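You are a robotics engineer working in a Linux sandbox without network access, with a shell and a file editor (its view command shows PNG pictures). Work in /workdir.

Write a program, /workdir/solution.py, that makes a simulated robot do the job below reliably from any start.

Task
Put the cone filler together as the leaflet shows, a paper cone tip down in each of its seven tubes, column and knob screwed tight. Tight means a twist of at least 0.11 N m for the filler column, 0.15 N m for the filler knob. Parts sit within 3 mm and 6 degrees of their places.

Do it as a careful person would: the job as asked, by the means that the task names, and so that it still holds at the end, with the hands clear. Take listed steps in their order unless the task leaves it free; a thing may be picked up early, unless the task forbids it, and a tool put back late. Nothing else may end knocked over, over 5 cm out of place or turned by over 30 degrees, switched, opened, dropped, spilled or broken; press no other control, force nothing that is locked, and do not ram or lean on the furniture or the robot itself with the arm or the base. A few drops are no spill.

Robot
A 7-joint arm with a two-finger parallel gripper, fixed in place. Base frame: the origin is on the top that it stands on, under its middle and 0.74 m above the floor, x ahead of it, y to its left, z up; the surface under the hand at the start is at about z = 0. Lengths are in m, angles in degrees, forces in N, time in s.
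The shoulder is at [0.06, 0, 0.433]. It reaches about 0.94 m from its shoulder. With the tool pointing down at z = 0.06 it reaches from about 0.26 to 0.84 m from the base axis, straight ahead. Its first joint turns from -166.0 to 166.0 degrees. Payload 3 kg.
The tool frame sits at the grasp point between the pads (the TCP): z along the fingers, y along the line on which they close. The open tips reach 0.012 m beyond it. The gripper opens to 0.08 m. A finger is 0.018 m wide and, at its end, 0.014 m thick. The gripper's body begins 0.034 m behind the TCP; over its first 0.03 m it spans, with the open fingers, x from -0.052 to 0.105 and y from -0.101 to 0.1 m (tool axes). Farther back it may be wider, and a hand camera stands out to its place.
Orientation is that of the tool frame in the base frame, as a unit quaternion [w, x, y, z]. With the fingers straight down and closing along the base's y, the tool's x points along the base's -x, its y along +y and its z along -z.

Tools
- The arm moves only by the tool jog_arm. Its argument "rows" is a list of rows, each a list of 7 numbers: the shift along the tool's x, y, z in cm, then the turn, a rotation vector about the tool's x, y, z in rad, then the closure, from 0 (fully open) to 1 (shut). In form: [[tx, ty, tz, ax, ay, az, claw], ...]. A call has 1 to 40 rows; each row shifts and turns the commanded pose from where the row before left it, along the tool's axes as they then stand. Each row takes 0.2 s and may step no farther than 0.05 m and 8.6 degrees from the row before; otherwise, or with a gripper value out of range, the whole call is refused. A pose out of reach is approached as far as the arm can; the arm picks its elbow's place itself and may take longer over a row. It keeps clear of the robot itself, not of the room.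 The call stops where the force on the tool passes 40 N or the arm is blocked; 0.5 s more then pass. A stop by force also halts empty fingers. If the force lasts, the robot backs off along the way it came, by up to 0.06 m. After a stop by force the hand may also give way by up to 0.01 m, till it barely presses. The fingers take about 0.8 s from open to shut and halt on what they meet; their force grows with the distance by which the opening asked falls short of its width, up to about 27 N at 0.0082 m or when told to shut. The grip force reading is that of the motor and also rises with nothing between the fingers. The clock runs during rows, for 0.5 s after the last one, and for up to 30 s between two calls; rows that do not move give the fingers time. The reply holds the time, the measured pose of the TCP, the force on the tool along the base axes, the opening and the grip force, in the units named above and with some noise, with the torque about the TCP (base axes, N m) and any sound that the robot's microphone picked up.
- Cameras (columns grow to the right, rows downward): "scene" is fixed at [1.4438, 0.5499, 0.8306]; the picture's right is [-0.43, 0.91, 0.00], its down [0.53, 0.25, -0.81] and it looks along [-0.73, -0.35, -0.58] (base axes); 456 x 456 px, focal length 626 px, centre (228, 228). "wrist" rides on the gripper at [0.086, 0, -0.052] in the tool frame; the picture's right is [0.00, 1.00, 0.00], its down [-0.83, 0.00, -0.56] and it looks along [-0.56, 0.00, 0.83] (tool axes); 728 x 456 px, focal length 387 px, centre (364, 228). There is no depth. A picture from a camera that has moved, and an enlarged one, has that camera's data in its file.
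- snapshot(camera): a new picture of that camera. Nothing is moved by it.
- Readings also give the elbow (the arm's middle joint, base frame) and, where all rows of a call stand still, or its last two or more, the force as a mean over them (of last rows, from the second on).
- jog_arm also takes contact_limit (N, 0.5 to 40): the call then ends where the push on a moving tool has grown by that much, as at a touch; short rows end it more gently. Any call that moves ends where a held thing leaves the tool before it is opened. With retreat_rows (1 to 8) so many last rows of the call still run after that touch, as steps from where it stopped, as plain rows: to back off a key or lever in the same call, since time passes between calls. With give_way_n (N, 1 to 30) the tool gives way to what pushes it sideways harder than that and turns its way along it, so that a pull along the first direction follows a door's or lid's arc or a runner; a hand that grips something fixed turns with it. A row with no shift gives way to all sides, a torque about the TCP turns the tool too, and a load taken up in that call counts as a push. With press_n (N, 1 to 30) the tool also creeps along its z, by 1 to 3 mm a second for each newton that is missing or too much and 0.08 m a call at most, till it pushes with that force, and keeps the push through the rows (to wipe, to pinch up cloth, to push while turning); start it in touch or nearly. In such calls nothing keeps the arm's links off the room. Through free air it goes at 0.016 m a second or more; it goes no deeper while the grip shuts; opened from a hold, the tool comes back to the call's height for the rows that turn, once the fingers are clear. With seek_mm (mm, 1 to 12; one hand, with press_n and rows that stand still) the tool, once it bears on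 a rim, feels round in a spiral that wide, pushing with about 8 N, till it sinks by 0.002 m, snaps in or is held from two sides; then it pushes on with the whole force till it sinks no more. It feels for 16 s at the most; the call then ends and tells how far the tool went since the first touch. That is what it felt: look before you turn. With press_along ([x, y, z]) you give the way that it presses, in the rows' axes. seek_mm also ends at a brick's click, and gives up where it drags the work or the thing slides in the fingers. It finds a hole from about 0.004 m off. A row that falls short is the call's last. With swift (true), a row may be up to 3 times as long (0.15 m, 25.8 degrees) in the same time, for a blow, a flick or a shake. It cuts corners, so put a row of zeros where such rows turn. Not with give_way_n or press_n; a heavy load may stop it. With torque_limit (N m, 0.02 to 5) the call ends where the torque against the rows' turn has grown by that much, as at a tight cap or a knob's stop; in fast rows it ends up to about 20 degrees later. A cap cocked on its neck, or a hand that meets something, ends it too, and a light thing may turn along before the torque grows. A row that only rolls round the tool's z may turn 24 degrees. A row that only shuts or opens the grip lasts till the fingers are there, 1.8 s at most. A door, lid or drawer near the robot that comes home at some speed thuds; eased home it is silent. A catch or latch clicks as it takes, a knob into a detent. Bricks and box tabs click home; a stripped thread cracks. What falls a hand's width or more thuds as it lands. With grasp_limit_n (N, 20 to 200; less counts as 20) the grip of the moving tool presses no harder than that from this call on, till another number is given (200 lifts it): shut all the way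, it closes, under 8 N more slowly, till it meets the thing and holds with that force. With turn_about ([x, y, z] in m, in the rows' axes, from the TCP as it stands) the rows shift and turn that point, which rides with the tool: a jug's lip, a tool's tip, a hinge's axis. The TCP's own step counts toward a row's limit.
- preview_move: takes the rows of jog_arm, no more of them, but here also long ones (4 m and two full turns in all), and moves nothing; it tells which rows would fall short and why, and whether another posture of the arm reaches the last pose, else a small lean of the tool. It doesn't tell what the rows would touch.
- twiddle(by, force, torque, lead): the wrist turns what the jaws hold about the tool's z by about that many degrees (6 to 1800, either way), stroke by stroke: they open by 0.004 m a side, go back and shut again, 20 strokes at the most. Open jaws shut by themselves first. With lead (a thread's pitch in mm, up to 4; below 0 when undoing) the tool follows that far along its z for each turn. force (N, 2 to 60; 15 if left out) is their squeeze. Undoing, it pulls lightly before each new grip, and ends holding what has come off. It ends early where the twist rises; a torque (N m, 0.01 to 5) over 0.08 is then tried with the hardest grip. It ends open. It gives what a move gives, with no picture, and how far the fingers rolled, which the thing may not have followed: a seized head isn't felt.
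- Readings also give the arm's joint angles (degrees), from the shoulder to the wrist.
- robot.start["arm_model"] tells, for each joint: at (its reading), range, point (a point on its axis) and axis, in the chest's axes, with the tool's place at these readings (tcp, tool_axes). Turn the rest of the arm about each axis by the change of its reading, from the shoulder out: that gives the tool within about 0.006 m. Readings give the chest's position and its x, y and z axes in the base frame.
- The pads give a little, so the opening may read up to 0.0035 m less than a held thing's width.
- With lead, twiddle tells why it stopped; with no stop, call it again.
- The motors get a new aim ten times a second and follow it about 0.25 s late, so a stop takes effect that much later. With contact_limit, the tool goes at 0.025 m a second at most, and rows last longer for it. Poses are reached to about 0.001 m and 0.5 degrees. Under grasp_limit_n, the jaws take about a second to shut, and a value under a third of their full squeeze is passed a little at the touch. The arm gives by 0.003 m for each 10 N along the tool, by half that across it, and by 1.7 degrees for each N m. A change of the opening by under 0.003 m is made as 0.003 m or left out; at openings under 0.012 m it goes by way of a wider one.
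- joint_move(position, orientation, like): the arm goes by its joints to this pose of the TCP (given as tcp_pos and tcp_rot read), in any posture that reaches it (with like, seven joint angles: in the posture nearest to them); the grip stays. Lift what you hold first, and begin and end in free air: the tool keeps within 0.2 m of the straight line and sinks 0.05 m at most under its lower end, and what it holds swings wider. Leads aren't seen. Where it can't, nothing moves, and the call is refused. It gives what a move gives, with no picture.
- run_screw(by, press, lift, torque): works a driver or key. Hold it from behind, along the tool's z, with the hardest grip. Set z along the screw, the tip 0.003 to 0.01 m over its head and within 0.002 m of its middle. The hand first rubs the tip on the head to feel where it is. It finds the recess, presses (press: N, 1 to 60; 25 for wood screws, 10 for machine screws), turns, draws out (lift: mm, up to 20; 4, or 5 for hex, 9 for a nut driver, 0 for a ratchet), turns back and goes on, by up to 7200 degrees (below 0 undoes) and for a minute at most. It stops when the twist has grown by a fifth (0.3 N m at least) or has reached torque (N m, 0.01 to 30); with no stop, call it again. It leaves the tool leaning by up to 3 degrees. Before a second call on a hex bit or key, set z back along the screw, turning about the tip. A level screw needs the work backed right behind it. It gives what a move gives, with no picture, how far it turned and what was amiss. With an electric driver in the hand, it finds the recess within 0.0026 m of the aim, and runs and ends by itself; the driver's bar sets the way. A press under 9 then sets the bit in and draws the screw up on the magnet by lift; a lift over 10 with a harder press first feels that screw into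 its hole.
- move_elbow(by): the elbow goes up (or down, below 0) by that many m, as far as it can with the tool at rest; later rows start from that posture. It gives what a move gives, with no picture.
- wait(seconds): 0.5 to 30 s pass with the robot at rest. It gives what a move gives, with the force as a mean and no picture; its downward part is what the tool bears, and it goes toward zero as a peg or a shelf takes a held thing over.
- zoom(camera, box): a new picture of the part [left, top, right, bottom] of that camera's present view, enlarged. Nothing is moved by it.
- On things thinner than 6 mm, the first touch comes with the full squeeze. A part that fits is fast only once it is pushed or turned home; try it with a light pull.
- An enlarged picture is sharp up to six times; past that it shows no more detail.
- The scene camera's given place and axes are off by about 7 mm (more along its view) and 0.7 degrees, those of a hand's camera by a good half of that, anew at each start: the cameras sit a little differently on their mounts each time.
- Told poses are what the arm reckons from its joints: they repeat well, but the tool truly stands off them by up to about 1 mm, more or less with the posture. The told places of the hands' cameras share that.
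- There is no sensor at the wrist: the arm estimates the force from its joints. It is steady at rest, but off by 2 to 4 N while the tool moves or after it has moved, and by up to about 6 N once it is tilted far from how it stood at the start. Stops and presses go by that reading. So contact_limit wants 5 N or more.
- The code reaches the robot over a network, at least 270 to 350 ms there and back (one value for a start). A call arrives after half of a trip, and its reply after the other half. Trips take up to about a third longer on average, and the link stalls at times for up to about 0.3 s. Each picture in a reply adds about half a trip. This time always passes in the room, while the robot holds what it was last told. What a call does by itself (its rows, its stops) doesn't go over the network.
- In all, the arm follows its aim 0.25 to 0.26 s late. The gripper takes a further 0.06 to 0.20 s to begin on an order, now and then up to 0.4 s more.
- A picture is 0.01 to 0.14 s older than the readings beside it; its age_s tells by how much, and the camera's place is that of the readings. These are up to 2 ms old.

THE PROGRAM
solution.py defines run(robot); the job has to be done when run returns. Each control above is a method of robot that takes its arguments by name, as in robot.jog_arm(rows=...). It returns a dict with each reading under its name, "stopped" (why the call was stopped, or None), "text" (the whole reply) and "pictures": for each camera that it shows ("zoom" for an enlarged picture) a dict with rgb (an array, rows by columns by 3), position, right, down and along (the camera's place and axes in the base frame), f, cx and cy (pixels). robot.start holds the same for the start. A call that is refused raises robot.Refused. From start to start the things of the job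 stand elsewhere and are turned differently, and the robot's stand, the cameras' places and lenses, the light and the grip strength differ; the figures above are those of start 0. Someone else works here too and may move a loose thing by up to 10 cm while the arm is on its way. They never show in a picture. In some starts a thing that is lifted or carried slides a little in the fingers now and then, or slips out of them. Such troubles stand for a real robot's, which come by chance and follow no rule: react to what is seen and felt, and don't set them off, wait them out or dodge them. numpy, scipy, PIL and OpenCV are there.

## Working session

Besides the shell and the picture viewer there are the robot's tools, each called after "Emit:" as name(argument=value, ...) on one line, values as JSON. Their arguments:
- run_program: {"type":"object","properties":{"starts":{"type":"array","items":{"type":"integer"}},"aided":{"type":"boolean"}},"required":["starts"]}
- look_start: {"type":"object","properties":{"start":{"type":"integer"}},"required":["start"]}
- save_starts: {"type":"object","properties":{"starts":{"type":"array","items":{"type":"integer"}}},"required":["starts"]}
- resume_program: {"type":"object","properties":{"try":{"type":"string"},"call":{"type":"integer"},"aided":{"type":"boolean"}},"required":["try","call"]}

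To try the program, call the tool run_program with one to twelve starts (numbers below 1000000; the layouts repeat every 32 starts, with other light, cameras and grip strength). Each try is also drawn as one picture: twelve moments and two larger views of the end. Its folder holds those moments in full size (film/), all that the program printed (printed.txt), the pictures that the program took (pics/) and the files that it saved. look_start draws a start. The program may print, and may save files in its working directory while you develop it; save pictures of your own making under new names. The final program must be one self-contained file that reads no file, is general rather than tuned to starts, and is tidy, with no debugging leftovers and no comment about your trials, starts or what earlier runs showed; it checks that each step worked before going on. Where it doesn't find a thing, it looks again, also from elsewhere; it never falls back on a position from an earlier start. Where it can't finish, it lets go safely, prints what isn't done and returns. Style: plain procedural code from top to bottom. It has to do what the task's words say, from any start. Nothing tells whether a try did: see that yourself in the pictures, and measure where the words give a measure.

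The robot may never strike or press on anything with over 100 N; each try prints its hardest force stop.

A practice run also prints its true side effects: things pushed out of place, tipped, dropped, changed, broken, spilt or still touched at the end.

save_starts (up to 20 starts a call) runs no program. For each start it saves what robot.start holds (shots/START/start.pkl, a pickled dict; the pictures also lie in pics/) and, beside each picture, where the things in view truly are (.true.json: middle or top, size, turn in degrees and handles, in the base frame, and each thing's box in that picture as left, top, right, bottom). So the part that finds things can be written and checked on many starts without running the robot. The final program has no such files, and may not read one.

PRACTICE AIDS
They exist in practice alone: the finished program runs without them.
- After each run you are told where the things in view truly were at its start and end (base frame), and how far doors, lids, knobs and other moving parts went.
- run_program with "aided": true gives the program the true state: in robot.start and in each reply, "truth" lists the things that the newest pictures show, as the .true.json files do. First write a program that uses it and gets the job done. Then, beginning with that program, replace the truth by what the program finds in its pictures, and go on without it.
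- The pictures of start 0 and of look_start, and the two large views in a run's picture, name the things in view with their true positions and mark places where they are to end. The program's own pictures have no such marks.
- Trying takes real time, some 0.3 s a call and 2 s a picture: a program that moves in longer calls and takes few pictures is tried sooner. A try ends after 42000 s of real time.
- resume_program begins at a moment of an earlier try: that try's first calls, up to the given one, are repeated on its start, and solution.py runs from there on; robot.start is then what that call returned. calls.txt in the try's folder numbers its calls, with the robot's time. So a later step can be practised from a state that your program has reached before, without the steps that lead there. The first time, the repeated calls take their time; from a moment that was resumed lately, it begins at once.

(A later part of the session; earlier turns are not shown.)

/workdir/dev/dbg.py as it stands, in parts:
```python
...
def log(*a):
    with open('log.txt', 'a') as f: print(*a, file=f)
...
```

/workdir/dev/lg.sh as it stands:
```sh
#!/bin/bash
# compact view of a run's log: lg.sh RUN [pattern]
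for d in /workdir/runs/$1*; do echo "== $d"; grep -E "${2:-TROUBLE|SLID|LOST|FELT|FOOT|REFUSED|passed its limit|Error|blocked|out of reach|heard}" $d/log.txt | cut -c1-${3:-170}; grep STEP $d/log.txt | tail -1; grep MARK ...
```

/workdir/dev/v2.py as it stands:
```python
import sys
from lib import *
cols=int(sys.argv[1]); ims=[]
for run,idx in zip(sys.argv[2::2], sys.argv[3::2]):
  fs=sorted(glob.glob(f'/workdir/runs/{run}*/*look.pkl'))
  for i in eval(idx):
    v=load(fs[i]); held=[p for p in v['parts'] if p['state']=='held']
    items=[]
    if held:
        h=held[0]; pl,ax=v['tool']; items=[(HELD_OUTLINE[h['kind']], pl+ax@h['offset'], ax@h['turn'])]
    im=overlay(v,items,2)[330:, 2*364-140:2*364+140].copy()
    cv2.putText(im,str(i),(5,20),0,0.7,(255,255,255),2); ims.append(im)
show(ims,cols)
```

Emit:
run_program(starts=[0,2,3,4], aided=true)

```text
start 0: the program ran to its end; ended at 1145 s after 520 calls; force stops 0; side effects: none; picture: runs/034_start0/film.png
truly, at the start (base frame, m): filler base middle [0.488, 0.069, 0.017], turned 178.0 degrees; guide disc middle [0.732, 0.034, 0.011], turned 113.0 degrees; cone tube middle [0.822, 0.222, 0.059], turned -175.0 degrees; paper cone middle [0.339, 0.272, 0.061], turned -177.0 degrees; cone tube middle [0.78, 0.219, 0.059], turned -175.0 degrees; paper cone middle [0.297, 0.27, 0.061], turned -177.0 degrees; cone tube middle [0.738, 0.215, 0.059], turned -175.0 degrees; paper cone middle [0.255, 0.268, 0.061], turned -177.0 degrees; cone tube middle [0.696, 0.212, 0.059], turned -175.0 degrees; paper cone middle [0.213, 0.266, 0.061], turned -177.0 degrees; cone tube middle [0.805, 0.17, 0.059], turned -175.0 degrees; paper cone middle [0.32, 0.221, 0.061], turned -177.0 degrees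; cone tube middle [0.763, 0.167, 0.059], turned -175.0 degrees; paper cone middle [0.278, 0.219, 0.061], turned -177.0 degrees; cone tube middle [0.721, 0.164, 0.059], turned -175.0 degrees; paper cone middle [0.236, 0.217, 0.061], turned -177.0 degrees
truly, at the end (base frame, m): filler base middle [0.491, 0.066, 0.017], turned 174.0 degrees; guide disc middle [0.491, 0.066, 0.073], turned 71.0 degrees; cone tube middle [0.521, 0.036, 0.063], turned 16.0 degrees; paper cone middle [0.532, 0.07, 0.069], turned 157.0 degrees; cone tube middle [0.455, 0.042, 0.063], turned -79.0 degrees; paper cone middle [0.512, 0.102, 0.069], turned -160.0 degrees; cone tube middle [0.475, 0.106, 0.063], turned -8.0 degrees; paper cone middle [0.45, 0.08, 0.069], turned -179.0 degrees; cone tube middle [0.533, 0.071, 0.063], turned -149.0 degrees; paper cone middle [0.485, 0.024, 0.069], turned 85.0 degrees; cone tube middle [0.486, 0.023, 0.063], turned -135.0 degrees; paper cone middle [0.475, 0.105, 0.069], turned -149.0 degrees; paper cone middle [0.453, 0.042, 0.069], turned 78.0 degrees; cone tube middle [0.513, 0.103, 0.063], turned -103.0 degrees; paper cone middle [0.52, 0.036, 0.069], turned 150.0 degrees; filling dish middle [0.491, 0.066, 0.129], turned -136.0 degrees
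done

start 2: the program ran to its end; ended at 1311 s after 598 calls; force stops 0; side effects: none; picture: runs/034_start2/film.png
truly, at the start (base frame, m): filler base middle [0.267, -0.371, 0.017], turned -137.0 degrees; guide disc middle [0.455, -0.541, 0.011], turned -10.0 degrees; cone tube middle [0.581, -0.422, 0.059], turned 127.0 degrees; paper cone middle [0.328, -0.144, 0.061], turned 121.0 degrees; cone tube middle [0.556, -0.388, 0.059], turned 127.0 degrees; paper cone middle [0.306, -0.108, 0.061], turned 121.0 degrees; cone tube middle [0.531, -0.355, 0.059], turned 127.0 degrees; paper cone middle [0.284, -0.072, 0.061], turned 121.0 degrees; cone tube middle [0.505, -0.321, 0.059], turned 127.0 degrees; paper cone middle [0.262, -0.036, 0.061], turned 121.0 degrees; cone tube middle [0.529, -0.435, 0.059], turned 127.0 degrees; paper cone middle [0.274, -0.152, 0.061], turned 121.0 degrees; cone tube middle [0.503, -0.402, 0.059], turned 127.0 degrees; paper cone middle [0.252, -0.116, 0.061], turned 121.0 degrees; cone tube middle [0.478, -0.368, 0.059], turned 127.0 degrees; paper cone middle [0.231, -0.08, 0.061], turned 121.0 degrees
truly, at the end (base frame, m): filler base middle [0.266, -0.371, 0.017], turned -137.0 degrees; guide disc middle [0.266, -0.371, 0.073], turned 13.0 degrees; cone tube middle [0.294, -0.404, 0.063], turned -170.0 degrees; paper cone middle [0.308, -0.371, 0.069], turned 153.0 degrees; cone tube middle [0.228, -0.391, 0.063], turned -92.0 degrees; paper cone middle [0.292, -0.337, 0.069], turned 125.0 degrees; cone tube middle [0.256, -0.33, 0.063], turned 167.0 degrees; paper cone middle [0.227, -0.354, 0.069], turned 1.0 degrees; cone tube middle [0.258, -0.414, 0.063], turned -159.0 degrees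; paper cone middle [0.255, -0.331, 0.069], turned -107.0 degrees; cone tube middle [0.227, -0.354, 0.063], turned -3.0 degrees; paper cone middle [0.229, -0.392, 0.069], turned 72.0 degrees; cone tube middle [0.292, -0.337, 0.063], turned -115.0 degrees; paper cone middle [0.296, -0.404, 0.069], turned 85.0 degrees; filling dish middle [0.266, -0.371, 0.129], turned 111.0 degrees; filler knob middle [0.266, -0.371, 0.155], turned -146.0 degrees
tube 0 the tube slipped out of the fingers
cone 2 the jaws missed the cone
cone 2 the jaws missed the cone
done

start 3: the program ran to its end; ended at 987 s after 506 calls; force stops 0; side effects: filler dish is still touched; picture: runs/034_start3/film.png
truly, at the start (base frame, m): filler base middle [0.451, -0.028, 0.017], turned 56.0 degrees; guide disc middle [0.235, 0.085, 0.011], turned -85.0 degrees; cone tube middle [0.177, -0.152, 0.059], turned 27.0 degrees; paper cone middle [0.661, -0.146, 0.061], turned 3.0 degrees; cone tube middle [0.215, -0.132, 0.059], turned 27.0 degrees; paper cone middle [0.703, -0.144, 0.061], turned 3.0 degrees; cone tube middle [0.252, -0.113, 0.059], turned 27.0 degrees; paper cone middle [0.745, -0.142, 0.061], turned 3.0 degrees; cone tube middle [0.289, -0.094, 0.059], turned 27.0 degrees; paper cone middle [0.787, -0.139, 0.061], turned 3.0 degrees; cone tube middle [0.173, -0.097, 0.059], turned 27.0 degrees; paper cone middle [0.679, -0.095, 0.061], turned 3.0 degrees; cone tube middle [0.21, -0.078, 0.059], turned 27.0 degrees; paper cone middle [0.721, -0.093, 0.061], turned 3.0 degrees; cone tube middle [0.248, -0.059, 0.059], turned 27.0 degrees; paper cone middle [0.763, -0.091, 0.061], turned 3.0 degrees
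truly, at the end (base frame, m): filler base middle [0.451, -0.028, 0.017], turned 56.0 degrees; guide disc middle [0.451, -0.028, 0.073], turned -98.0 degrees; cone tube middle [0.435, -0.068, 0.063], turned -3.0 degrees; paper cone middle [0.482, 0.001, 0.069], turned 12.0 degrees; cone tube middle [0.415, -0.004, 0.063], turned 115.0 degrees; paper cone middle [0.414, -0.004, 0.069], turned -20.0 degrees; cone tube middle [0.448, 0.015, 0.063], turned -176.0 degrees; paper cone middle [0.433, -0.067, 0.069], turned -86.0 degrees; cone tube middle [0.483, 0.002, 0.063], turned 61.0 degrees; paper cone middle [0.495, -0.033, 0.069], turned 26.0 degrees; cone tube middle [0.494, -0.034, 0.063], turned 111.0 degrees; paper cone middle [0.447, 0.016, 0.069], turned -9.0 degrees; cone tube middle [0.473, -0.065, 0.063], turned 8.0 degrees; paper cone middle [0.409, -0.039, 0.069], turned 41.0 degrees; cone tube middle [0.41, -0.041, 0.063], turned -86.0 degrees; paper cone middle [0.471, -0.066, 0.069], turned 38.0 degrees
dish None the dish would not go in

start 4: the program ran to its end; ended at 1192 s after 548 calls; force stops 0; side effects: none; picture: runs/034_start4/film.png
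truly, at the start (base frame, m): filler base middle [0.275, 0.399, 0.017], turned 137.0 degrees; guide disc middle [0.487, 0.457, 0.011], turned 31.0 degrees; cone tube middle [0.434, 0.642, 0.059], turned -145.0 degrees; paper cone middle [0.089, 0.34, 0.061], turned -155.0 degrees; cone tube middle [0.4, 0.618, 0.059], turned -145.0 degrees; paper cone middle [0.051, 0.322, 0.061], turned -155.0 degrees; cone tube middle [0.365, 0.594, 0.059], turned -145.0 degrees; paper cone middle [0.013, 0.304, 0.061], turned -155.0 degrees; cone tube middle [0.331, 0.57, 0.059], turned -145.0 degrees; cone tube middle [0.445, 0.589, 0.059], turned -145.0 degrees; paper cone middle [0.092, 0.286, 0.061], turned -155.0 degrees; cone tube middle [0.411, 0.565, 0.059], turned -145.0 degrees; paper cone middle [0.054, 0.268, 0.061], turned -155.0 degrees; cone tube middle [0.376, 0.541, 0.059], turned -145.0 degrees; paper cone middle [0.016, 0.25, 0.061], turned -155.0 degrees; filling dish middle [0.21, 0.194, 0.013], turned -56.0 degrees
truly, at the end (base frame, m): filler base middle [0.275, 0.399, 0.017], turned 137.0 degrees; guide disc middle [0.275, 0.399, 0.073], turned 30.0 degrees; cone tube middle [0.311, 0.375, 0.063], turned 115.0 degrees; paper cone middle [0.316, 0.413, 0.069], turned -150.0 degrees; cone tube middle [0.279, 0.356, 0.063], turned 138.0 degrees; paper cone middle [0.291, 0.438, 0.069], turned -125.0 degrees; paper cone middle [0.253, 0.437, 0.069], turned -162.0 degrees; cone tube middle [0.291, 0.439, 0.063], turned -76.0 degrees; paper cone middle [0.233, 0.406, 0.069], turned -162.0 degrees; cone tube middle [0.244, 0.37, 0.063], turned 171.0 degrees; paper cone middle [0.243, 0.371, 0.069], turned 40.0 degrees; cone tube middle [0.254, 0.437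, 0.063], turned 118.0 degrees; paper cone middle [0.278, 0.357, 0.069], turned 133.0 degrees; cone tube middle [0.316, 0.412, 0.063], turned -111.0 degrees; paper cone middle [0.31, 0.374, 0.069], turned 123.0 degrees; filling dish middle [0.275, 0.399, 0.129], turned -29.0 degrees
tube 2 the tube slipped out of the fingers
done
```

```bash
cd /workdir; dev/lg.sh 034 "TROUBLE|SLID|LOST|FELT|FOOT|REFUSED|passed its limit|Error|blocked|out of reach|heard|OFF|NOT IN|SEATED (knob|dish|col)" 200
```

```text
== /workdir/runs/034_start0
  true filler base [-0.4, -0.5, 127.9] tilt 0 OFF
  true filler base [-0.1, -1.3, 168.0] tilt 0 OFF
held column 2 score 0.36 moved [1.9, -0.3, 23.5] turned [0.4 0.7 0. ] offset [2.8, -0.3, 120.8] SLID
  true filler base [1.1, -0.9, 127.5] tilt 0 OFF
  true filler base [2.0, -0.7, 168.1] tilt 0 OFF
  true filler base [1.3, -0.8, 94.9] tilt 0 OFF
FOOT [-1.8, 2.6, 25.4]
SEATED column 0.67 [3.2, -3.0, -0.2] -11.5
FELT [-2.1, 0.9, -6.0]
FELT [0.0, -3.0, -8.1]
  true guide disc [-39.9, -0.1, 107.6] tilt 0 OFF
SEATED dish 0.69 [-0.1, 0.6, -0.5] 0.3
  true guide disc [1.2, 1.5, 114.6] tilt 0 OFF
FOOT [-0.5, -1.6, 150.5]
SEATED knob 0.85 [-0.4, -0.8, 0.4] -7.2
STEP knob None 0
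MARK knob 520 cpu 67
== /workdir/runs/034_start2
  true filler base [0.1, 0.2, 127.4] tilt 0 OFF
  true filler base [-0.8, -0.3, 95.0] tilt 0 OFF
FOOT [-0.1, -0.2, 26.7]
SEATED column 0.66 [-0.1, 0.0, 0.6] -4.9
  #107 LOST t300 [505.8, -321.4, 140.8] 0.0 stopped in row 4: the held thing left the tool; the commanded pose is now the measured one
TROUBLE the tube slipped out of the fingers
TROUBLE the jaws missed the cone
TROUBLE the jaws missed the cone
  true paper cone [3.9, -0.2, -0.6] tilt 1 OFF
  true paper cone [4.6, -0.8, -0.7] tilt 1 OFF
held cone 2 score 0.81 moved [0.2, -0.4, 3.2] turned [0.2 0.6 0.3] offset [-32.4, -0.4, 88.4] SLID
  true paper cone [-3.4, 0.2, 2.4] tilt 0 OFF
  true paper cone [-4.0, 0.4, 2.3] tilt 0 OFF
held cone 2 score 0.61 moved [-33.5, 2.0, -5.4] turned [ -0.2 -12.9  -1. ] offset [-102.1, 2.0, 55.4] SLID
  true paper cone [22.0, -1.6, -2.5] tilt 13 OFF
  TEXT jog_arm joints allow a turn about the tool's z of: [160.0, -260.0] | heard: thud
  true guide disc [-66.1, -0.3, 93.3] tilt 0 OFF
SEATED dish 0.72 [-0.3, 0.2, -0.6] 0.2
  true guide disc [-0.9, 0.1, 114.3] tilt 0 OFF
FOOT [0.7, 0.4, 151.4]
SEATED knob 0.75 [-0.5, 0.0, 0.6] -4.9
STEP knob None 0
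MARK knob 598 cpu 98
== /workdir/runs/034_start3
  true filler base [1.0, -0.0, 128.0] tilt 0 OFF
  true filler base [0.6, -0.1, 95.1] tilt 0 OFF
FOOT [-0.1, 0.1, 26.6]
SEATED column 0.79 [-0.7, -0.5, 0.2] 8.8
FELT [-0.8, 0.7, -39.9]
FELT [1.6, -2.2, -5.1]
  true paper cone [3.1, -0.5, -2.4] tilt 0 OFF
  true paper cone [-2.5, -0.8, 2.9] tilt 0 OFF
  true guide disc [-1.0, -0.5, 114.8] tilt 0 OFF
FELT [0.4, 0.5, 3.8]
NOT IN
  true guide disc [0.2, -0.7, 115.2] tilt 0 OFF
FELT [-0.3, 1.1, 6.0]
NOT IN
  true guide disc [-4.3, -0.8, 114.9] tilt 0 OFF
FELT [-0.1, 0.1, 5.1]
NOT IN
  true guide disc [-5.6, -1.4, 114.7] tilt 0 OFF
FELT [-0.8, -0.8, 5.7]
NOT IN
TROUBLE the dish would not go in
STEP dish None 0
MARK trouble506 506 cpu 74
== /workdir/runs/034_start4
  true filler base [1.1, 0.8, 127.4] tilt 0 OFF
  true filler base [-0.3, 1.4, 94.9] tilt 0 OFF
FOOT [-1.0, 0.0, 26.3]
SEATED column 0.63 [-0.0, -0.4, 0.1] -21.5
  #154 LOST t348 [410.9, 565.0, 139.3] 0.0 stopped in row 4: the held thing left the tool; the commanded pose is now the measured one
TROUBLE the tube slipped out of the fingers
FELT [-0.1, -2.3, -4.7]
  REFUSED joint_move it found no way there; nothing moved
SEATED dish 0.74 [0.1, 0.6, -0.8] -0.0
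  true guide disc [-0.2, -0.3, 114.9] tilt 0 OFF
FOOT [0.8, -1.4, 151.1]
SEATED knob 0.85 [0.8, -0.2, 1.0] -21.5
STEP knob None 0
MARK knob 547 cpu 77
```

View /workdir/runs/034_start2/film.png

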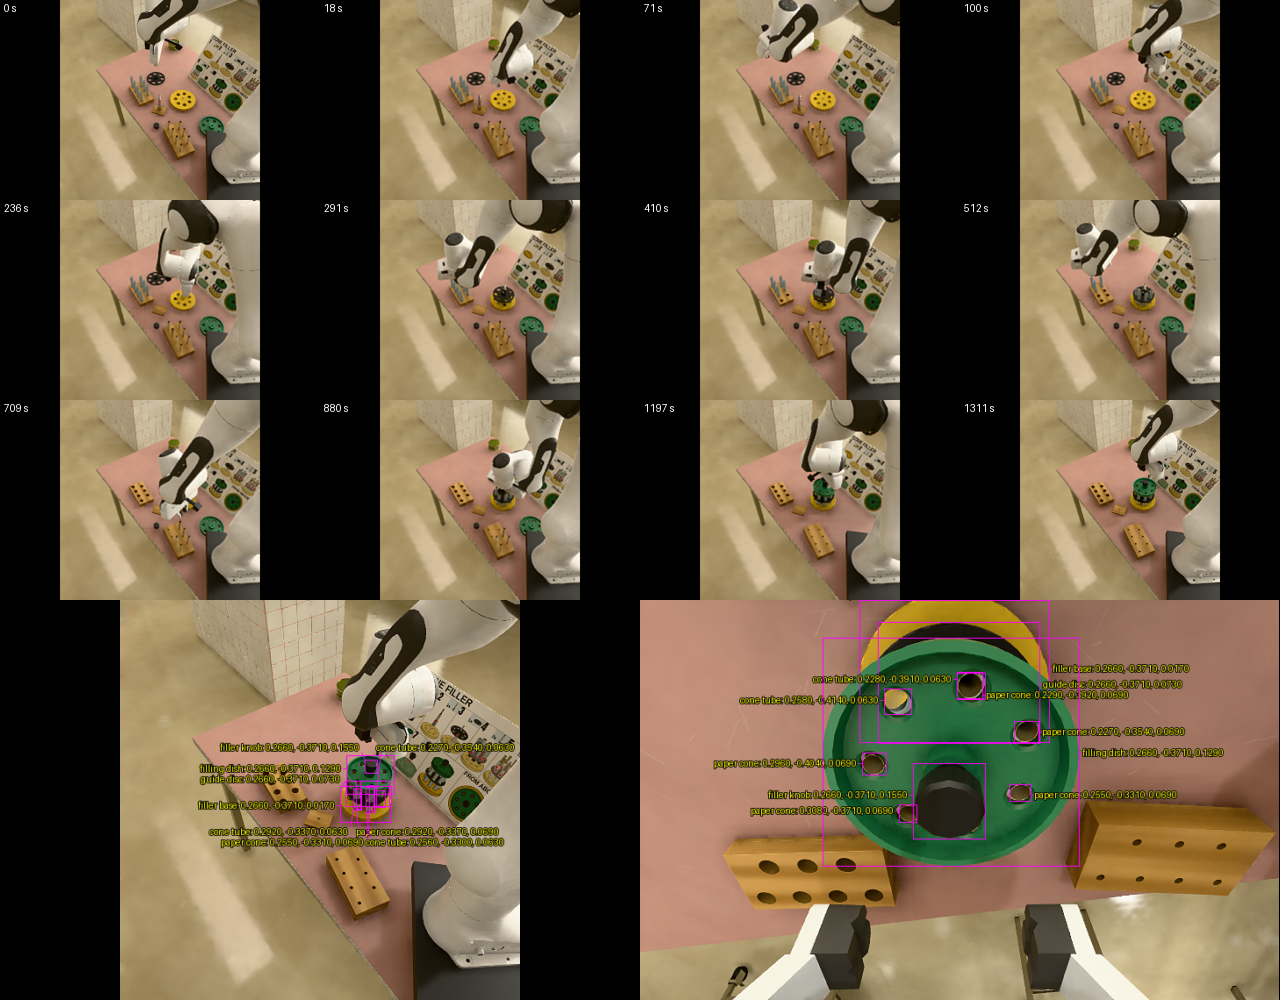

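```bash
cd /workdir; short(){ sed -E 's/ q \[[^]]*\]//; s/ M \[[^]]*\]//' | cut -c1-${1:-170}; }; echo S0; sed -n '/STEP column/,/twiddle/p' runs/034_start0/log.txt | short | tail -32; echo S2; sed -n '/STEP tube 0 0/,/TROUBLE/p' runs/034_start2/log.txt | short | tail -8; echo S4;  sed -n '/STEP tube 2 0/,/TROUBLE/p' runs/034_start4/log.txt | short | tail -8; cd dev; python3 v2.py 6 034_start0 "[18,19,20,21,22]"
```

```text
S0
  #53 jog_ t101 [487.5, 70.2, 200.3, -254.8, -0.6] F [0.5, 0.9, -2.5] w 0.0072 26.8  
lowered [0.3, -0.7, -0.5]
  look 20
  true filler base [1.1, -0.9, 127.5] tilt 0 OFF
  #55 jog_ t103 [487.7, 70.7, 240.9, -254.8, -0.6] F [0.7, -0.7, -2.3] w 0.0072 27.6  
  look 21
  true filler base [2.0, -0.7, 168.1] tilt 0 OFF
held column 2 score 0.60 moved [1.0, -0.3, 2.1] turned [ 0.1  0.2 -0. ] offset [3.8, -0.5, 122.9] 
mouth base 0.92 [-0.0, 0.3, 0.3] 0.1
  #57 jog_ t108 [487.0, 71.4, 169.8, -254.7, -0.6] F [-0.6, 0.7, -1.9] w 0.0072 27.8  
lowered [0.4, -0.7, -0.1]
  look 22
  true filler base [1.3, -0.8, 94.9] tilt 0 OFF
held column 1 score 0.61 moved [0.2, -0.1, -0.2] turned [ 0. -0. -0.] offset [4.0, -0.6, 122.6] 
mouth base 0.93 [0.0, 0.0, -0.1] 0.0
  #59 jog_ t110 [487.4, 72.3, 163.9, -254.7, -0.7] F [-1.8, -1.2, -2.9] w 0.0072 26.9  
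  #60 jog_ t111 [487.6, 72.7, 159.3, -254.8, -0.8] F [-0.9, -0.9, -4.2] w 0.0072 26.9  
  #61 jog_ t112 [488.1, 72.5, 155.2, -254.8, -0.6] F [0.4, -0.9, -1.5] w 0.0072 27.5 NOT stopped in row 5: the force on the tool changed by as much as was asked; the comm
  #62 jog_ t114 [487.6, 72.5, 157.4, -254.8, -0.7] F [-0.2, -0.5, -2.5] w 0.0072 27.0  
  #63 jog_ t116 [485.6, 73.9, 148.1, -254.6, -1.1] F [-2.9, 5.0, -4.1] w 0.0072 26.7 NOT stopped in row 6: the force on the tool changed by as much as was asked; the comm
lowered [-1.8, 2.6, 3.4]
FOOT [-1.8, 2.6, 25.4]
  #64 jog_ t117 [486.7, 72.9, 149.1, -255.0, -0.9] F [-6.2, 7.0, -1.0] w 0.0072 27.1  
  #65 jog_ t118 [487.7, 71.8, 149.5, -254.9, -1.3] F [-7.5, 7.5, 1.8] w 0.0072 26.9  
  #66 jog_ t119 [488.2, 71.3, 149.8, -254.9, -1.2] F [-7.7, 7.2, 2.1] w 0.0072 26.5  
settled [-0.2, -0.1, 27.1]
  #67 jog_ t124 [493.0, 68.0, 149.1, 25.0, -1.8] F [7.0, 3.4, -6.2] w 0.0072 26.9 NOT 
  #68 jog_ t125 [493.3, 68.3, 149.6, 25.1, -1.8] F [0.3, -1.3, -0.6] w 0.0241 0.1  
  #69 jog_ t127 [492.0, 66.0, 126.2, 65.3, -0.2] F [0.2, -0.3, -1.2] w 0.0241 0.1  
  #70 jog_ t129 [491.9, 65.7, 126.0, -254.6, -0.3] F [-0.1, 0.1, -2.7] w 0.0241 0.0  
  #71 jog_ t130 [492.0, 65.9, 123.7, -254.9, -0.3] F [-0.4, 0.0, -1.9] w 0.0241 0.1  
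  TEXT twiddle mean force: [1.68, 1.22, 0.19] | fingers rolled: 900.0 | strokes: 6
S2
sight tube 0.74 [1.0, 0.2, -0.0] [505.6, -321.4, 6.0]
  #103 jog_ t294 [505.2, -321.6, 134.7, -252.0, 14.1] F [0.6, 0.2, 0.9] w 0.0276 0.0  
  look 27
sight tube 0.64 [-0.1, 0.1, -0.3] [505.5, -321.3, 5.7]
  #105 jog_ t297 [505.6, -320.7, 105.8, -252.0, 14.1] F [1.3, -1.9, -1.0] w 0.0276 0.1  
  #106 jog_ t298 [505.5, -321.4, 106.2, -252.0, 14.1] F [1.0, 0.1, 0.4] w 0.0181 19.9  
  #107 LOST t300 [505.8, -321.4, 140.8] 0.0 stopped in row 4: the held thing left the tool; the commanded pose is now the measured one
TROUBLE the tube slipped out of the fingers
S4
sight tube 0.77 [-0.6, -0.1, 0.6] [411.1, 565.1, 6.6]
  #150 jog_ t342 [411.1, 565.1, 135.5, -194.1, 13.9] F [0.1, -1.0, -0.1] w 0.0278 0.0  
  look 37
sight tube 0.56 [-0.6, 0.2, -1.3] [410.5, 565.2, 5.2]
  #152 jog_ t345 [410.9, 565.4, 104.5, -194.0, 13.9] F [0.0, -1.3, 1.1] w 0.0278 0.1  
  #153 jog_ t346 [410.8, 565.5, 104.7, -194.0, 13.9] F [0.1, -1.2, 1.3] w 0.0192 34.9  
  #154 LOST t348 [410.9, 565.0, 139.3] 0.0 stopped in row 4: the held thing left the tool; the commanded pose is now the measured one
TROUBLE the tube slipped out of the fingers
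```

View /workdir/tmp/m.png

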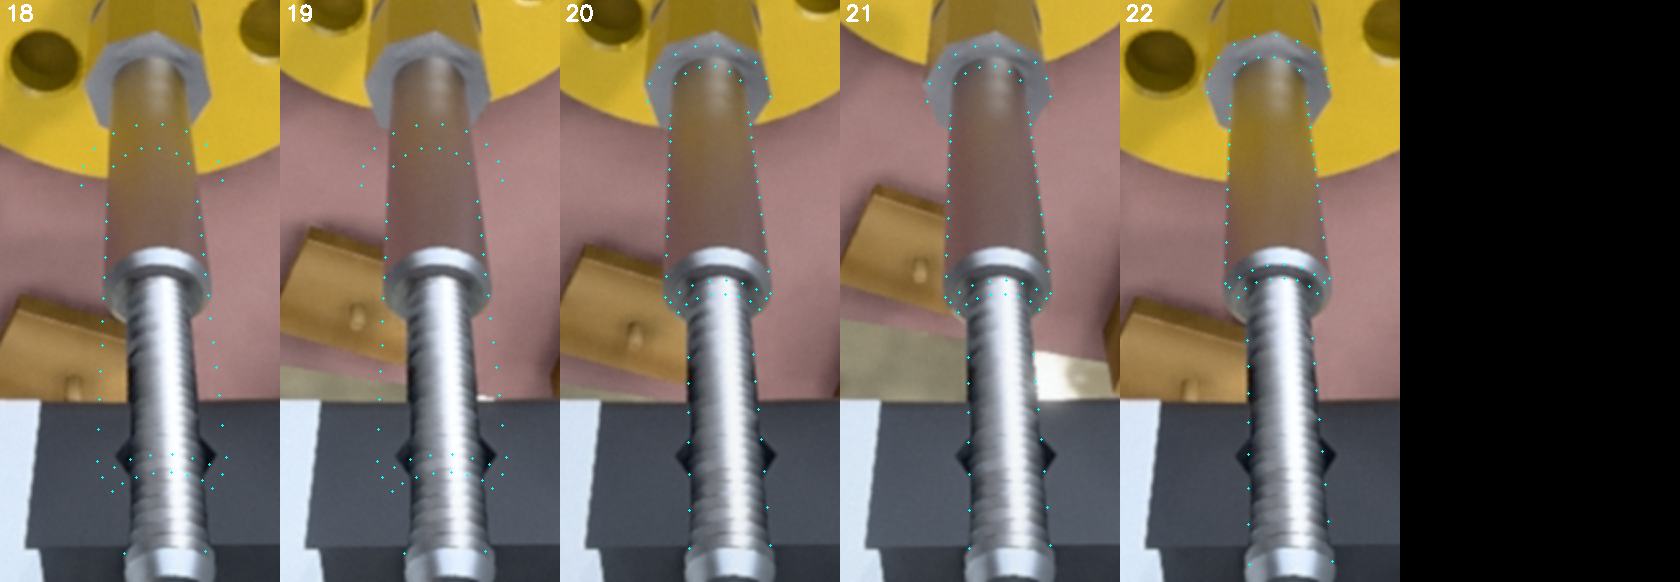

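```bash
cd /workdir; short(){ sed -E 's/ q \[[^]]*\]//; s/ M \[[^]]*\]//; s/ F \[[^]]*\]//' | cut -c1-${1:-170}; }; sed -n '/STEP cone 2 0/,/TROUBLE/p' runs/034_start2/log.txt | short | tail -17; grep -E "STEP|look|held|true|SEATED|mouth|thud|grips" runs/034_start2/log.txt | sed -n '/STEP cone 2 2/,/STEP dish/p' | awk '/  look/{l=$2; next} {print l, $0}' | cut -c1-150
```

```text
  #344 join t710 [273.9, -152.0, 167.8, -35.4, 21.0] w 0.0231 0.1  
  look 79
sight cone 0.87 [1.5, -0.4, -1.7] [274.7, -152.0, 4.3]
  #346 jog_ t712 [274.6, -151.8, 137.9, -35.3, 21.0] w 0.0231 0.0  
  look 80
sight cone 0.91 [-0.4, 0.3, 1.0] [274.3, -151.7, 5.3]
  #348 jog_ t716 [274.9, -151.8, 97.2, -35.3, 21.0] w 0.0231 0.0  
  #349 jog_ t717 [274.9, -151.8, 97.3, -35.3, 21.0] w 0.0112 0.3  
  #350 jog_ t718 [274.9, -151.8, 97.3, -35.4, 21.0] w 0.0112 0.3  
  #351 jog_ t724 [274.9, -151.8, 97.3, -35.3, 20.9] w 0.0112 0.1  
  #352 jog_ t725 [274.9, -151.8, 97.3, -35.3, 20.9] w 0.0112 0.5  
  #353 jog_ t731 [274.9, -151.8, 97.3, -35.3, 20.9] w 0.0112 0.1  
  #354 jog_ t732 [274.9, -151.8, 97.3, -35.3, 20.9] w 0.0112 0.5  
  #355 jog_ t738 [274.9, -151.8, 97.3, -35.3, 20.9] w 0.0112 0.3  
  #356 jog_ t738 [274.9, -151.8, 97.3, -35.4, 21.0] w 0.0112 0.5  
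  #357 jog_ t740 [274.9, -151.8, 97.2, -35.3, 21.0] w 0.0222 0.1  
TROUBLE the jaws missed the cone
 STEP cone 2 2
 grips [(7.9, [-35.0, 21.0]), (8.1, [-35.0, 28.0]), (8.1, [-47.0, 28.0])]
97   true paper cone [3.9, -0.2, -0.6] tilt 1 OFF
98   true paper cone [4.6, -0.8, -0.7] tilt 1 OFF
98 held cone 2 score 0.81 moved [0.2, -0.4, 3.2] turned [0.2 0.6 0.3] offset [-32.4, -0.4, 88.4] SLID
98 mouth tube 0.81 [-0.3, -0.7, 0.9] -4.9
99 SEATED cone 0.88 [-0.9, -1.1, -0.4] -4.9
99 STEP cone 3 0
99 grips [(8.3, [-17.0, 35.0]), (8.6, [-29.0, 35.0]), (8.8, [-17.0, 42.0])]
102   true paper cone [-0.3, 0.3, -0.5] tilt 0 
102 held cone 1 score 0.62 moved [-0.2, 0.4, -0.3] turned [-0.1 -0.  -0.2] offset [-53.7, 0.4, 75.8] 
102 mouth tube 0.93 [0.7, -0.2, 0.8] -4.9
103 SEATED cone 0.97 [0.6, -0.3, -0.5] -4.9
103 STEP cone 4 0
103 grips [(7.0, [-43.0, 35.0]), (7.1, [-31.0, 35.0]), (7.2, [-55.0, 35.0])]
106   true paper cone [0.2, 0.0, -0.6] tilt 0 
106 held cone 1 score 0.54 moved [-0.4, -0.2, -0.2] turned [ 0.1 -0.3  0.4] offset [-53.1, -0.2, 76.1] 
106 mouth tube 0.93 [0.2, 0.1, 0.8] -4.9
107 SEATED cone 0.97 [0.7, 0.6, -0.4] -4.9
107 STEP cone 5 0
107 grips [(7.4, [2.0, 49.0]), (7.4, [14.0, 49.0]), (7.4, [2.0, 42.0])]
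110   true paper cone [-3.4, 0.2, 2.4] tilt 0 OFF
111   true paper cone [-4.0, 0.4, 2.3] tilt 0 OFF
111 held cone 2 score 0.61 moved [-33.5, 2.0, -5.4] turned [ -0.2 -12.9  -1. ] offset [-102.1, 2.0, 55.4] SLID
111 mouth tube 0.74 [-0.2, -0.5, 0.1] -4.9
112   true paper cone [22.0, -1.6, -2.5] tilt 13 OFF
112 held cone 1 score 0.63 moved [0.4, 0.2, 1.1] turned [-0.   0.2  0. ] offset [-101.7, 2.2, 56.5] 
112 mouth tube 0.35 [-2.8, -1.7, 0.0] -4.9
112   TEXT jog_arm joints allow a turn about the tool's z of: [160.0, -260.0] | heard: thud
113 SEATED cone 0.77 [2.6, -3.9, 0.0] -4.9
113 STEP cone 6 0
113 grips [(7.1, [-25.0, 49.0]), (7.1, [-25.0, 42.0]), (7.2, [-13.0, 49.0])]
116   true paper cone [1.4, 0.2, -1.5] tilt 0 
116 held cone 1 score 0.47 moved [0.5, -0.4, 0.4] turned [0.1 0.4 0.5] offset [-68.2, -0.4, 60.7] 
116 mouth tube 0.48 [0.1, 2.4, 0.0] -4.9
117 SEATED cone 0.98 [0.4, -1.3, -0.4] -4.9
117 STEP dish None 0
```

```bash
cd /workdir; cat > dev/cg.py <<'EOF'
import sys,re,glob
for d in sorted(glob.glob(f'/workdir/runs/{sys.argv[1]}*')):
    print(d); L=open(d+'/log.txt').read().split('STEP ')
    for s in L:
        if s.startswith('cone'):
            rows=re.findall(r'#\d+ (\w+) t(\d+) \[([^\]]*)\].* w ([\d.]+) ([\d.]+)',s)
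            r=[x for x in rows if float(x[3])<0.0125]
            if not r: continue
            t0=int(r[0][1]); z0=float(r[0][2].split(',')[2])
            print(' ',s[:8],'lean',r[0][2].split(',')[4],' '.join('%d:%.1f/%s'%(int(x[1])-t0,float(x[3])*1e3,x[4]) for x in r if abs(float(x[2].split(',')[2])-z0)<2),'| then',sorted(set(float(x[4]) for x in r if abs(float(x[2].split(',')[2])-z0)>2))[::3])
EOF
python3 dev/cg.py 034
```

```text
/workdir/runs/034_start0
  cone 0 0 lean  -0.1 0:11.6/0.1 1:11.6/0.0 2:11.6/0.0 3:11.6/0.1 5:11.2/18.3 | then [17.8, 18.3]
  cone 1 0 lean  -0.2 0:11.2/0.1 1:11.2/0.1 2:11.2/0.1 3:11.2/0.2 5:10.8/19.0 | then [16.0, 16.4]
  cone 2 0 lean  7.2 0:12.0/0.2 1:12.0/0.0 3:10.8/0.0 4:10.8/0.4 5:10.8/16.1 | then [15.7, 16.0, 16.5]
  cone 3 0 lean  7.2 0:11.8/0.0 1:11.8/0.1 2:11.0/1.1 | then [0.5, 1.1]
  cone 4 0 lean  14.0 0:11.0/0.1 0:11.0/0.1 2:11.0/0.0 3:11.0/0.1 4:11.0/0.0 5:11.0/0.1 6:11.0/19.0 | then [15.9, 16.2, 16.6]
  cone 5 0 lean  14.1 0:12.0/0.2 1:12.0/0.0 3:11.0/0.3 4:11.0/0.7 6:11.0/16.3 | then [15.7, 16.2]
  cone 6 0 lean  21.2 0:11.0/0.0 1:11.0/0.0 2:11.0/0.0 3:11.0/0.0 5:10.8/19.3 | then [15.8, 16.1]
/workdir/runs/034_start2
  cone 0 0 lean  13.9 0:11.6/0.1 1:11.6/0.1 3:11.6/0.0 3:11.6/0.1 5:11.0/18.7 | then [17.4, 17.9, 18.2]
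  cone 1 0 lean  27.9 0:11.9/0.1 1:11.9/0.0 3:11.3/1.4 | then [0.2, 0.6]
  cone 2 0 lean  21.0 0:11.2/0.3 1:11.2/0.3 7:11.2/0.1 8:11.2/0.5 14:11.2/0.1 15:11.2/0.5 21:11.2/0.3 21:11.2/0.5 | then []
  cone 2 1 lean  21.0 0:11.2/0.0 1:11.2/0.9 7:11.2/0.3 8:11.2/0.3 14:11.2/0.1 15:11.2/0.2 21:11.2/0.2 22:11.2/0.4 | then []
  cone 2 2 lean  21.0 0:11.2/0.1 1:11.2/0.1 2:11.2/0.0 3:11.2/0.1 5:10.6/14.5 | then [13.9, 14.2, 14.5]
  cone 3 0 lean  35.2 0:11.6/0.2 1:11.6/0.0 2:11.6/0.1 3:11.6/0.0 5:11.2/1.3 | then [1.1, 1.5]
  cone 4 0 lean  35.0 0:11.2/0.1 1:11.2/0.0 2:11.2/0.0 3:11.2/0.1 4:11.0/18.1 | then [17.2, 18.1, 18.5]
  cone 5 0 lean  48.9 0:11.6/1.1 | then [0.5, 1.0, 1.5]
  cone 6 0 lean  48.9 0:11.6/0.1 2:11.6/0.2 3:11.6/0.1 4:11.6/0.1 5:10.4/18.4 | then [18.3, 18.6]
/workdir/runs/034_start3
  cone 0 0 lean  -0.1 0:11.5/0.0 2:11.5/0.0 2:11.5/0.0 4:11.5/0.1 5:11.2/20.8 | then [20.1, 20.9, 21.6]
  cone 1 0 lean  0.2 0:11.2/1.2 | then [0.5, 1.1]
  cone 2 0 lean  0.0 0:11.2/0.0 1:11.2/0.2 2:11.2/0.0 3:11.2/0.2 5:11.2/20.8 | then [20.4, 20.7, 21.1]
  cone 3 0 lean  0.0 0:11.2/0.6 1:11.2/0.0 7:11.2/0.5 8:11.2/0.1 9:11.2/21.1 | then [20.6, 20.9, 21.4]
  cone 4 0 lean  0.1 0:11.2/0.3 1:11.2/0.2 7:11.2/0.6 8:11.2/0.8 9:11.2/21.1 | then [20.1, 21.0]
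  cone 5 0 lean  0.0 0:11.2/0.0 2:11.2/0.3 7:11.2/0.1 8:11.2/0.4 10:11.2/20.9 | then [20.8, 21.2, 21.5]
  cone 6 0 lean  -0.1 0:11.2/0.0 1:11.2/0.1 2:11.2/0.0 3:11.2/0.0 5:10.8/21.8 | then [21.3, 21.7, 22.5]
/workdir/runs/034_start4
  cone 0 0 lean  7.0 0:11.5/0.0 1:11.5/0.1 2:11.5/0.0 3:11.5/0.1 4:11.5/16.9 | then [20.6, 21.1, 22.0]
  cone 1 0 lean  13.8 0:11.1/0.0 1:11.1/0.0 2:11.1/0.0 3:11.1/0.0 5:11.1/17.3 | then [17.2, 17.5, 17.9]
  cone 2 0 lean  14.0 0:11.1/0.6 0:11.1/0.5 6:11.1/0.4 7:11.1/0.7 9:11.1/17.4 | then [16.8, 17.3]
  cone 3 0 lean  21.0 0:11.1/0.9 1:11.1/0.2 7:11.1/0.6 8:11.1/0.5 9:11.1/17.0 | then [20.3, 20.9, 21.4]
  cone 4 0 lean  21.2 0:11.5/0.1 1:11.5/1.0 6:11.5/0.2 7:11.5/0.3 9:11.5/16.3 | then [20.7, 21.1, 21.5]
  cone 5 0 lean  27.9 0:11.5/0.3 0:11.5/0.0 6:11.5/0.1 7:11.5/0.2 9:11.1/20.7 | then [20.3, 20.7, 21.2]
  cone 6 0 lean  27.9 0:11.1/0.1 2:11.1/0.1 3:11.1/0.0 4:11.1/0.2 5:11.1/17.7 | then [17.1, 17.5]
```

```bash
cd /workdir/dev; python3 v2.py 6 034_start2 "[97,102,110,111,112,116]"; cd ..; short(){ sed -E 's/ q \[[^]]*\]//' | cut -c1-${1:-190}; }; sed -n '/STEP dish/,/NOT IN/p' runs/034_start3/log.txt | short | tail -22; grep SEATED runs/034_start3/log.txt
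```

```text
  #454 join t887 [450.5, -27.3, 209.6, 15.6, 0.0] F [0.6, -0.9, -2.2] M [0.17, 0.16, -0.05] w 0.0295 43.4  
  #455 join t888 [450.2, -27.4, 199.5, 16.1, 0.0] F [1.7, -1.0, -1.8] M [0.08, 0.26, 0.03] w 0.0295 43.4  
  look 91
  true guide disc [-1.0, -0.5, 114.8] tilt 0 OFF
held dish 1 score 0.41 moved [-0.0, 0.0, 0.8] turned [ 0.   0.1 -0.7] offset [0.4, 0.0, 25.5] 
filler seen 0.4 0.89
  #457 jog_ t893 [451.6, -27.8, 185.6, 15.2, 0.0] F [-0.1, 0.1, -1.5] M [-0.05, 0.15, -0.08] w 0.0295 42.5  
  #458 jog_ t894 [451.1, -26.4, 180.4, 15.2, 0.0] F [1.1, -0.6, -0.9] M [-0.04, 0.24, 0.08] w 0.0295 42.7  
  #459 jog_ t896 [450.7, -27.5, 167.5, 15.2, 0.0] F [1.7, -1.1, -1.0] M [0.15, 0.18, 0.16] w 0.0295 42.5  
lowered [-0.2, -0.2, -0.0]
  #460 jog_ t898 [451.1, -27.5, 148.3, 15.2, -0.1] F [0.4, -1.3, -1.4] M [0.13, 0.04, 0.01] w 0.0292 42.7 NOT stopped in row 7: the force on the tool changed by as much as was asked; the com
  #461 jog_ t899 [451.2, -27.7, 149.9, 15.2, 0.0] F [1.3, -1.1, -2.3] M [0.06, 0.18, 0.0] w 0.0292 42.7  
  #462 jog_ t901 [450.7, -27.5, 148.4, 15.2, -0.1] F [0.6, -0.6, -1.7] M [0.02, 0.08, 0.06] w 0.0292 42.9 NOT stopped in row 2: the force on the tool changed by as much as was asked; the com
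lowered [0.0, 0.1, 5.9]
  TEXT jog_arm mean force: [1.86, -1.51, 4.4] | joints allow a turn about the tool's z of: [190.0, -240.0] | the tool went since the first touch: [-0.0006, 0.0, -0.002] | stopped in row 3: i
  #463 jog_ t911 [450.9, -27.8, 146.3, 14.7, -0.8] F [2.5, 0.7, -0.5] M [-0.12, 0.19, 0.01] w 0.0292 43.0 NOT stopped in row 3: it sank and bears again, or is held from two sides; the comman
FELT [0.4, 0.5, 3.8]
  #464 jog_ t912 [451.2, -27.9, 146.2, 14.6, -0.6] F [-0.1, -2.0, 0.9] M [0.26, 0.12, 0.03] w 0.0292 43.3 NOT stopped in row 1: the force on the tool changed by as much as was asked; the com
  #465 jog_ t913 [451.0, -27.7, 148.1, 14.6, -0.5] F [1.7, 1.2, -0.7] M [-0.11, 0.23, -0.05] w 0.0292 43.1  
  #466 jog_ t915 [450.7, -27.4, 146.8, 15.1, -0.7] F [1.3, -1.8, -0.4] M [0.17, 0.22, 0.03] w 0.0292 43.0 NOT stopped in row 2: the force on the tool changed by as much as was asked; the com
lowered [-0.1, -0.0, 4.3]
NOT IN
SEATED column 0.79 [-0.7, -0.5, 0.2] 8.8
SEATED disc 0.83 [0.2, 0.4, 1.0] 3.5
SEATED tube 0.75 [0.1, 0.6, 0.3] 8.7
SEATED tube 0.87 [1.0, -0.6, 1.0] 8.7
SEATED tube 0.95 [-0.3, -0.8, 1.1] 8.7
SEATED tube 0.91 [0.1, 0.2, 1.0] 8.7
SEATED tube 0.86 [0.6, 0.3, 1.2] 8.7
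SEATED tube 0.86 [0.7, 0.9, 0.7] 8.7
SEATED tube 0.92 [0.0, 0.4, 1.2] 8.7
SEATED cone 0.97 [-0.3, -0.4, -0.5] 8.7
SEATED cone 0.89 [0.4, 0.7, -0.2] 8.7
SEATED cone 0.9 [-0.7, -0.9, -0.2] 8.7
SEATED cone 0.88 [0.6, 0.4, -0.1] 8.7
SEATED cone 0.95 [0.4, 0.6, -0.4] 8.7
SEATED cone 0.96 [0.5, 1.0, -0.4] 8.7
SEATED cone 0.97 [1.1, 1.1, -0.5] 8.7
```

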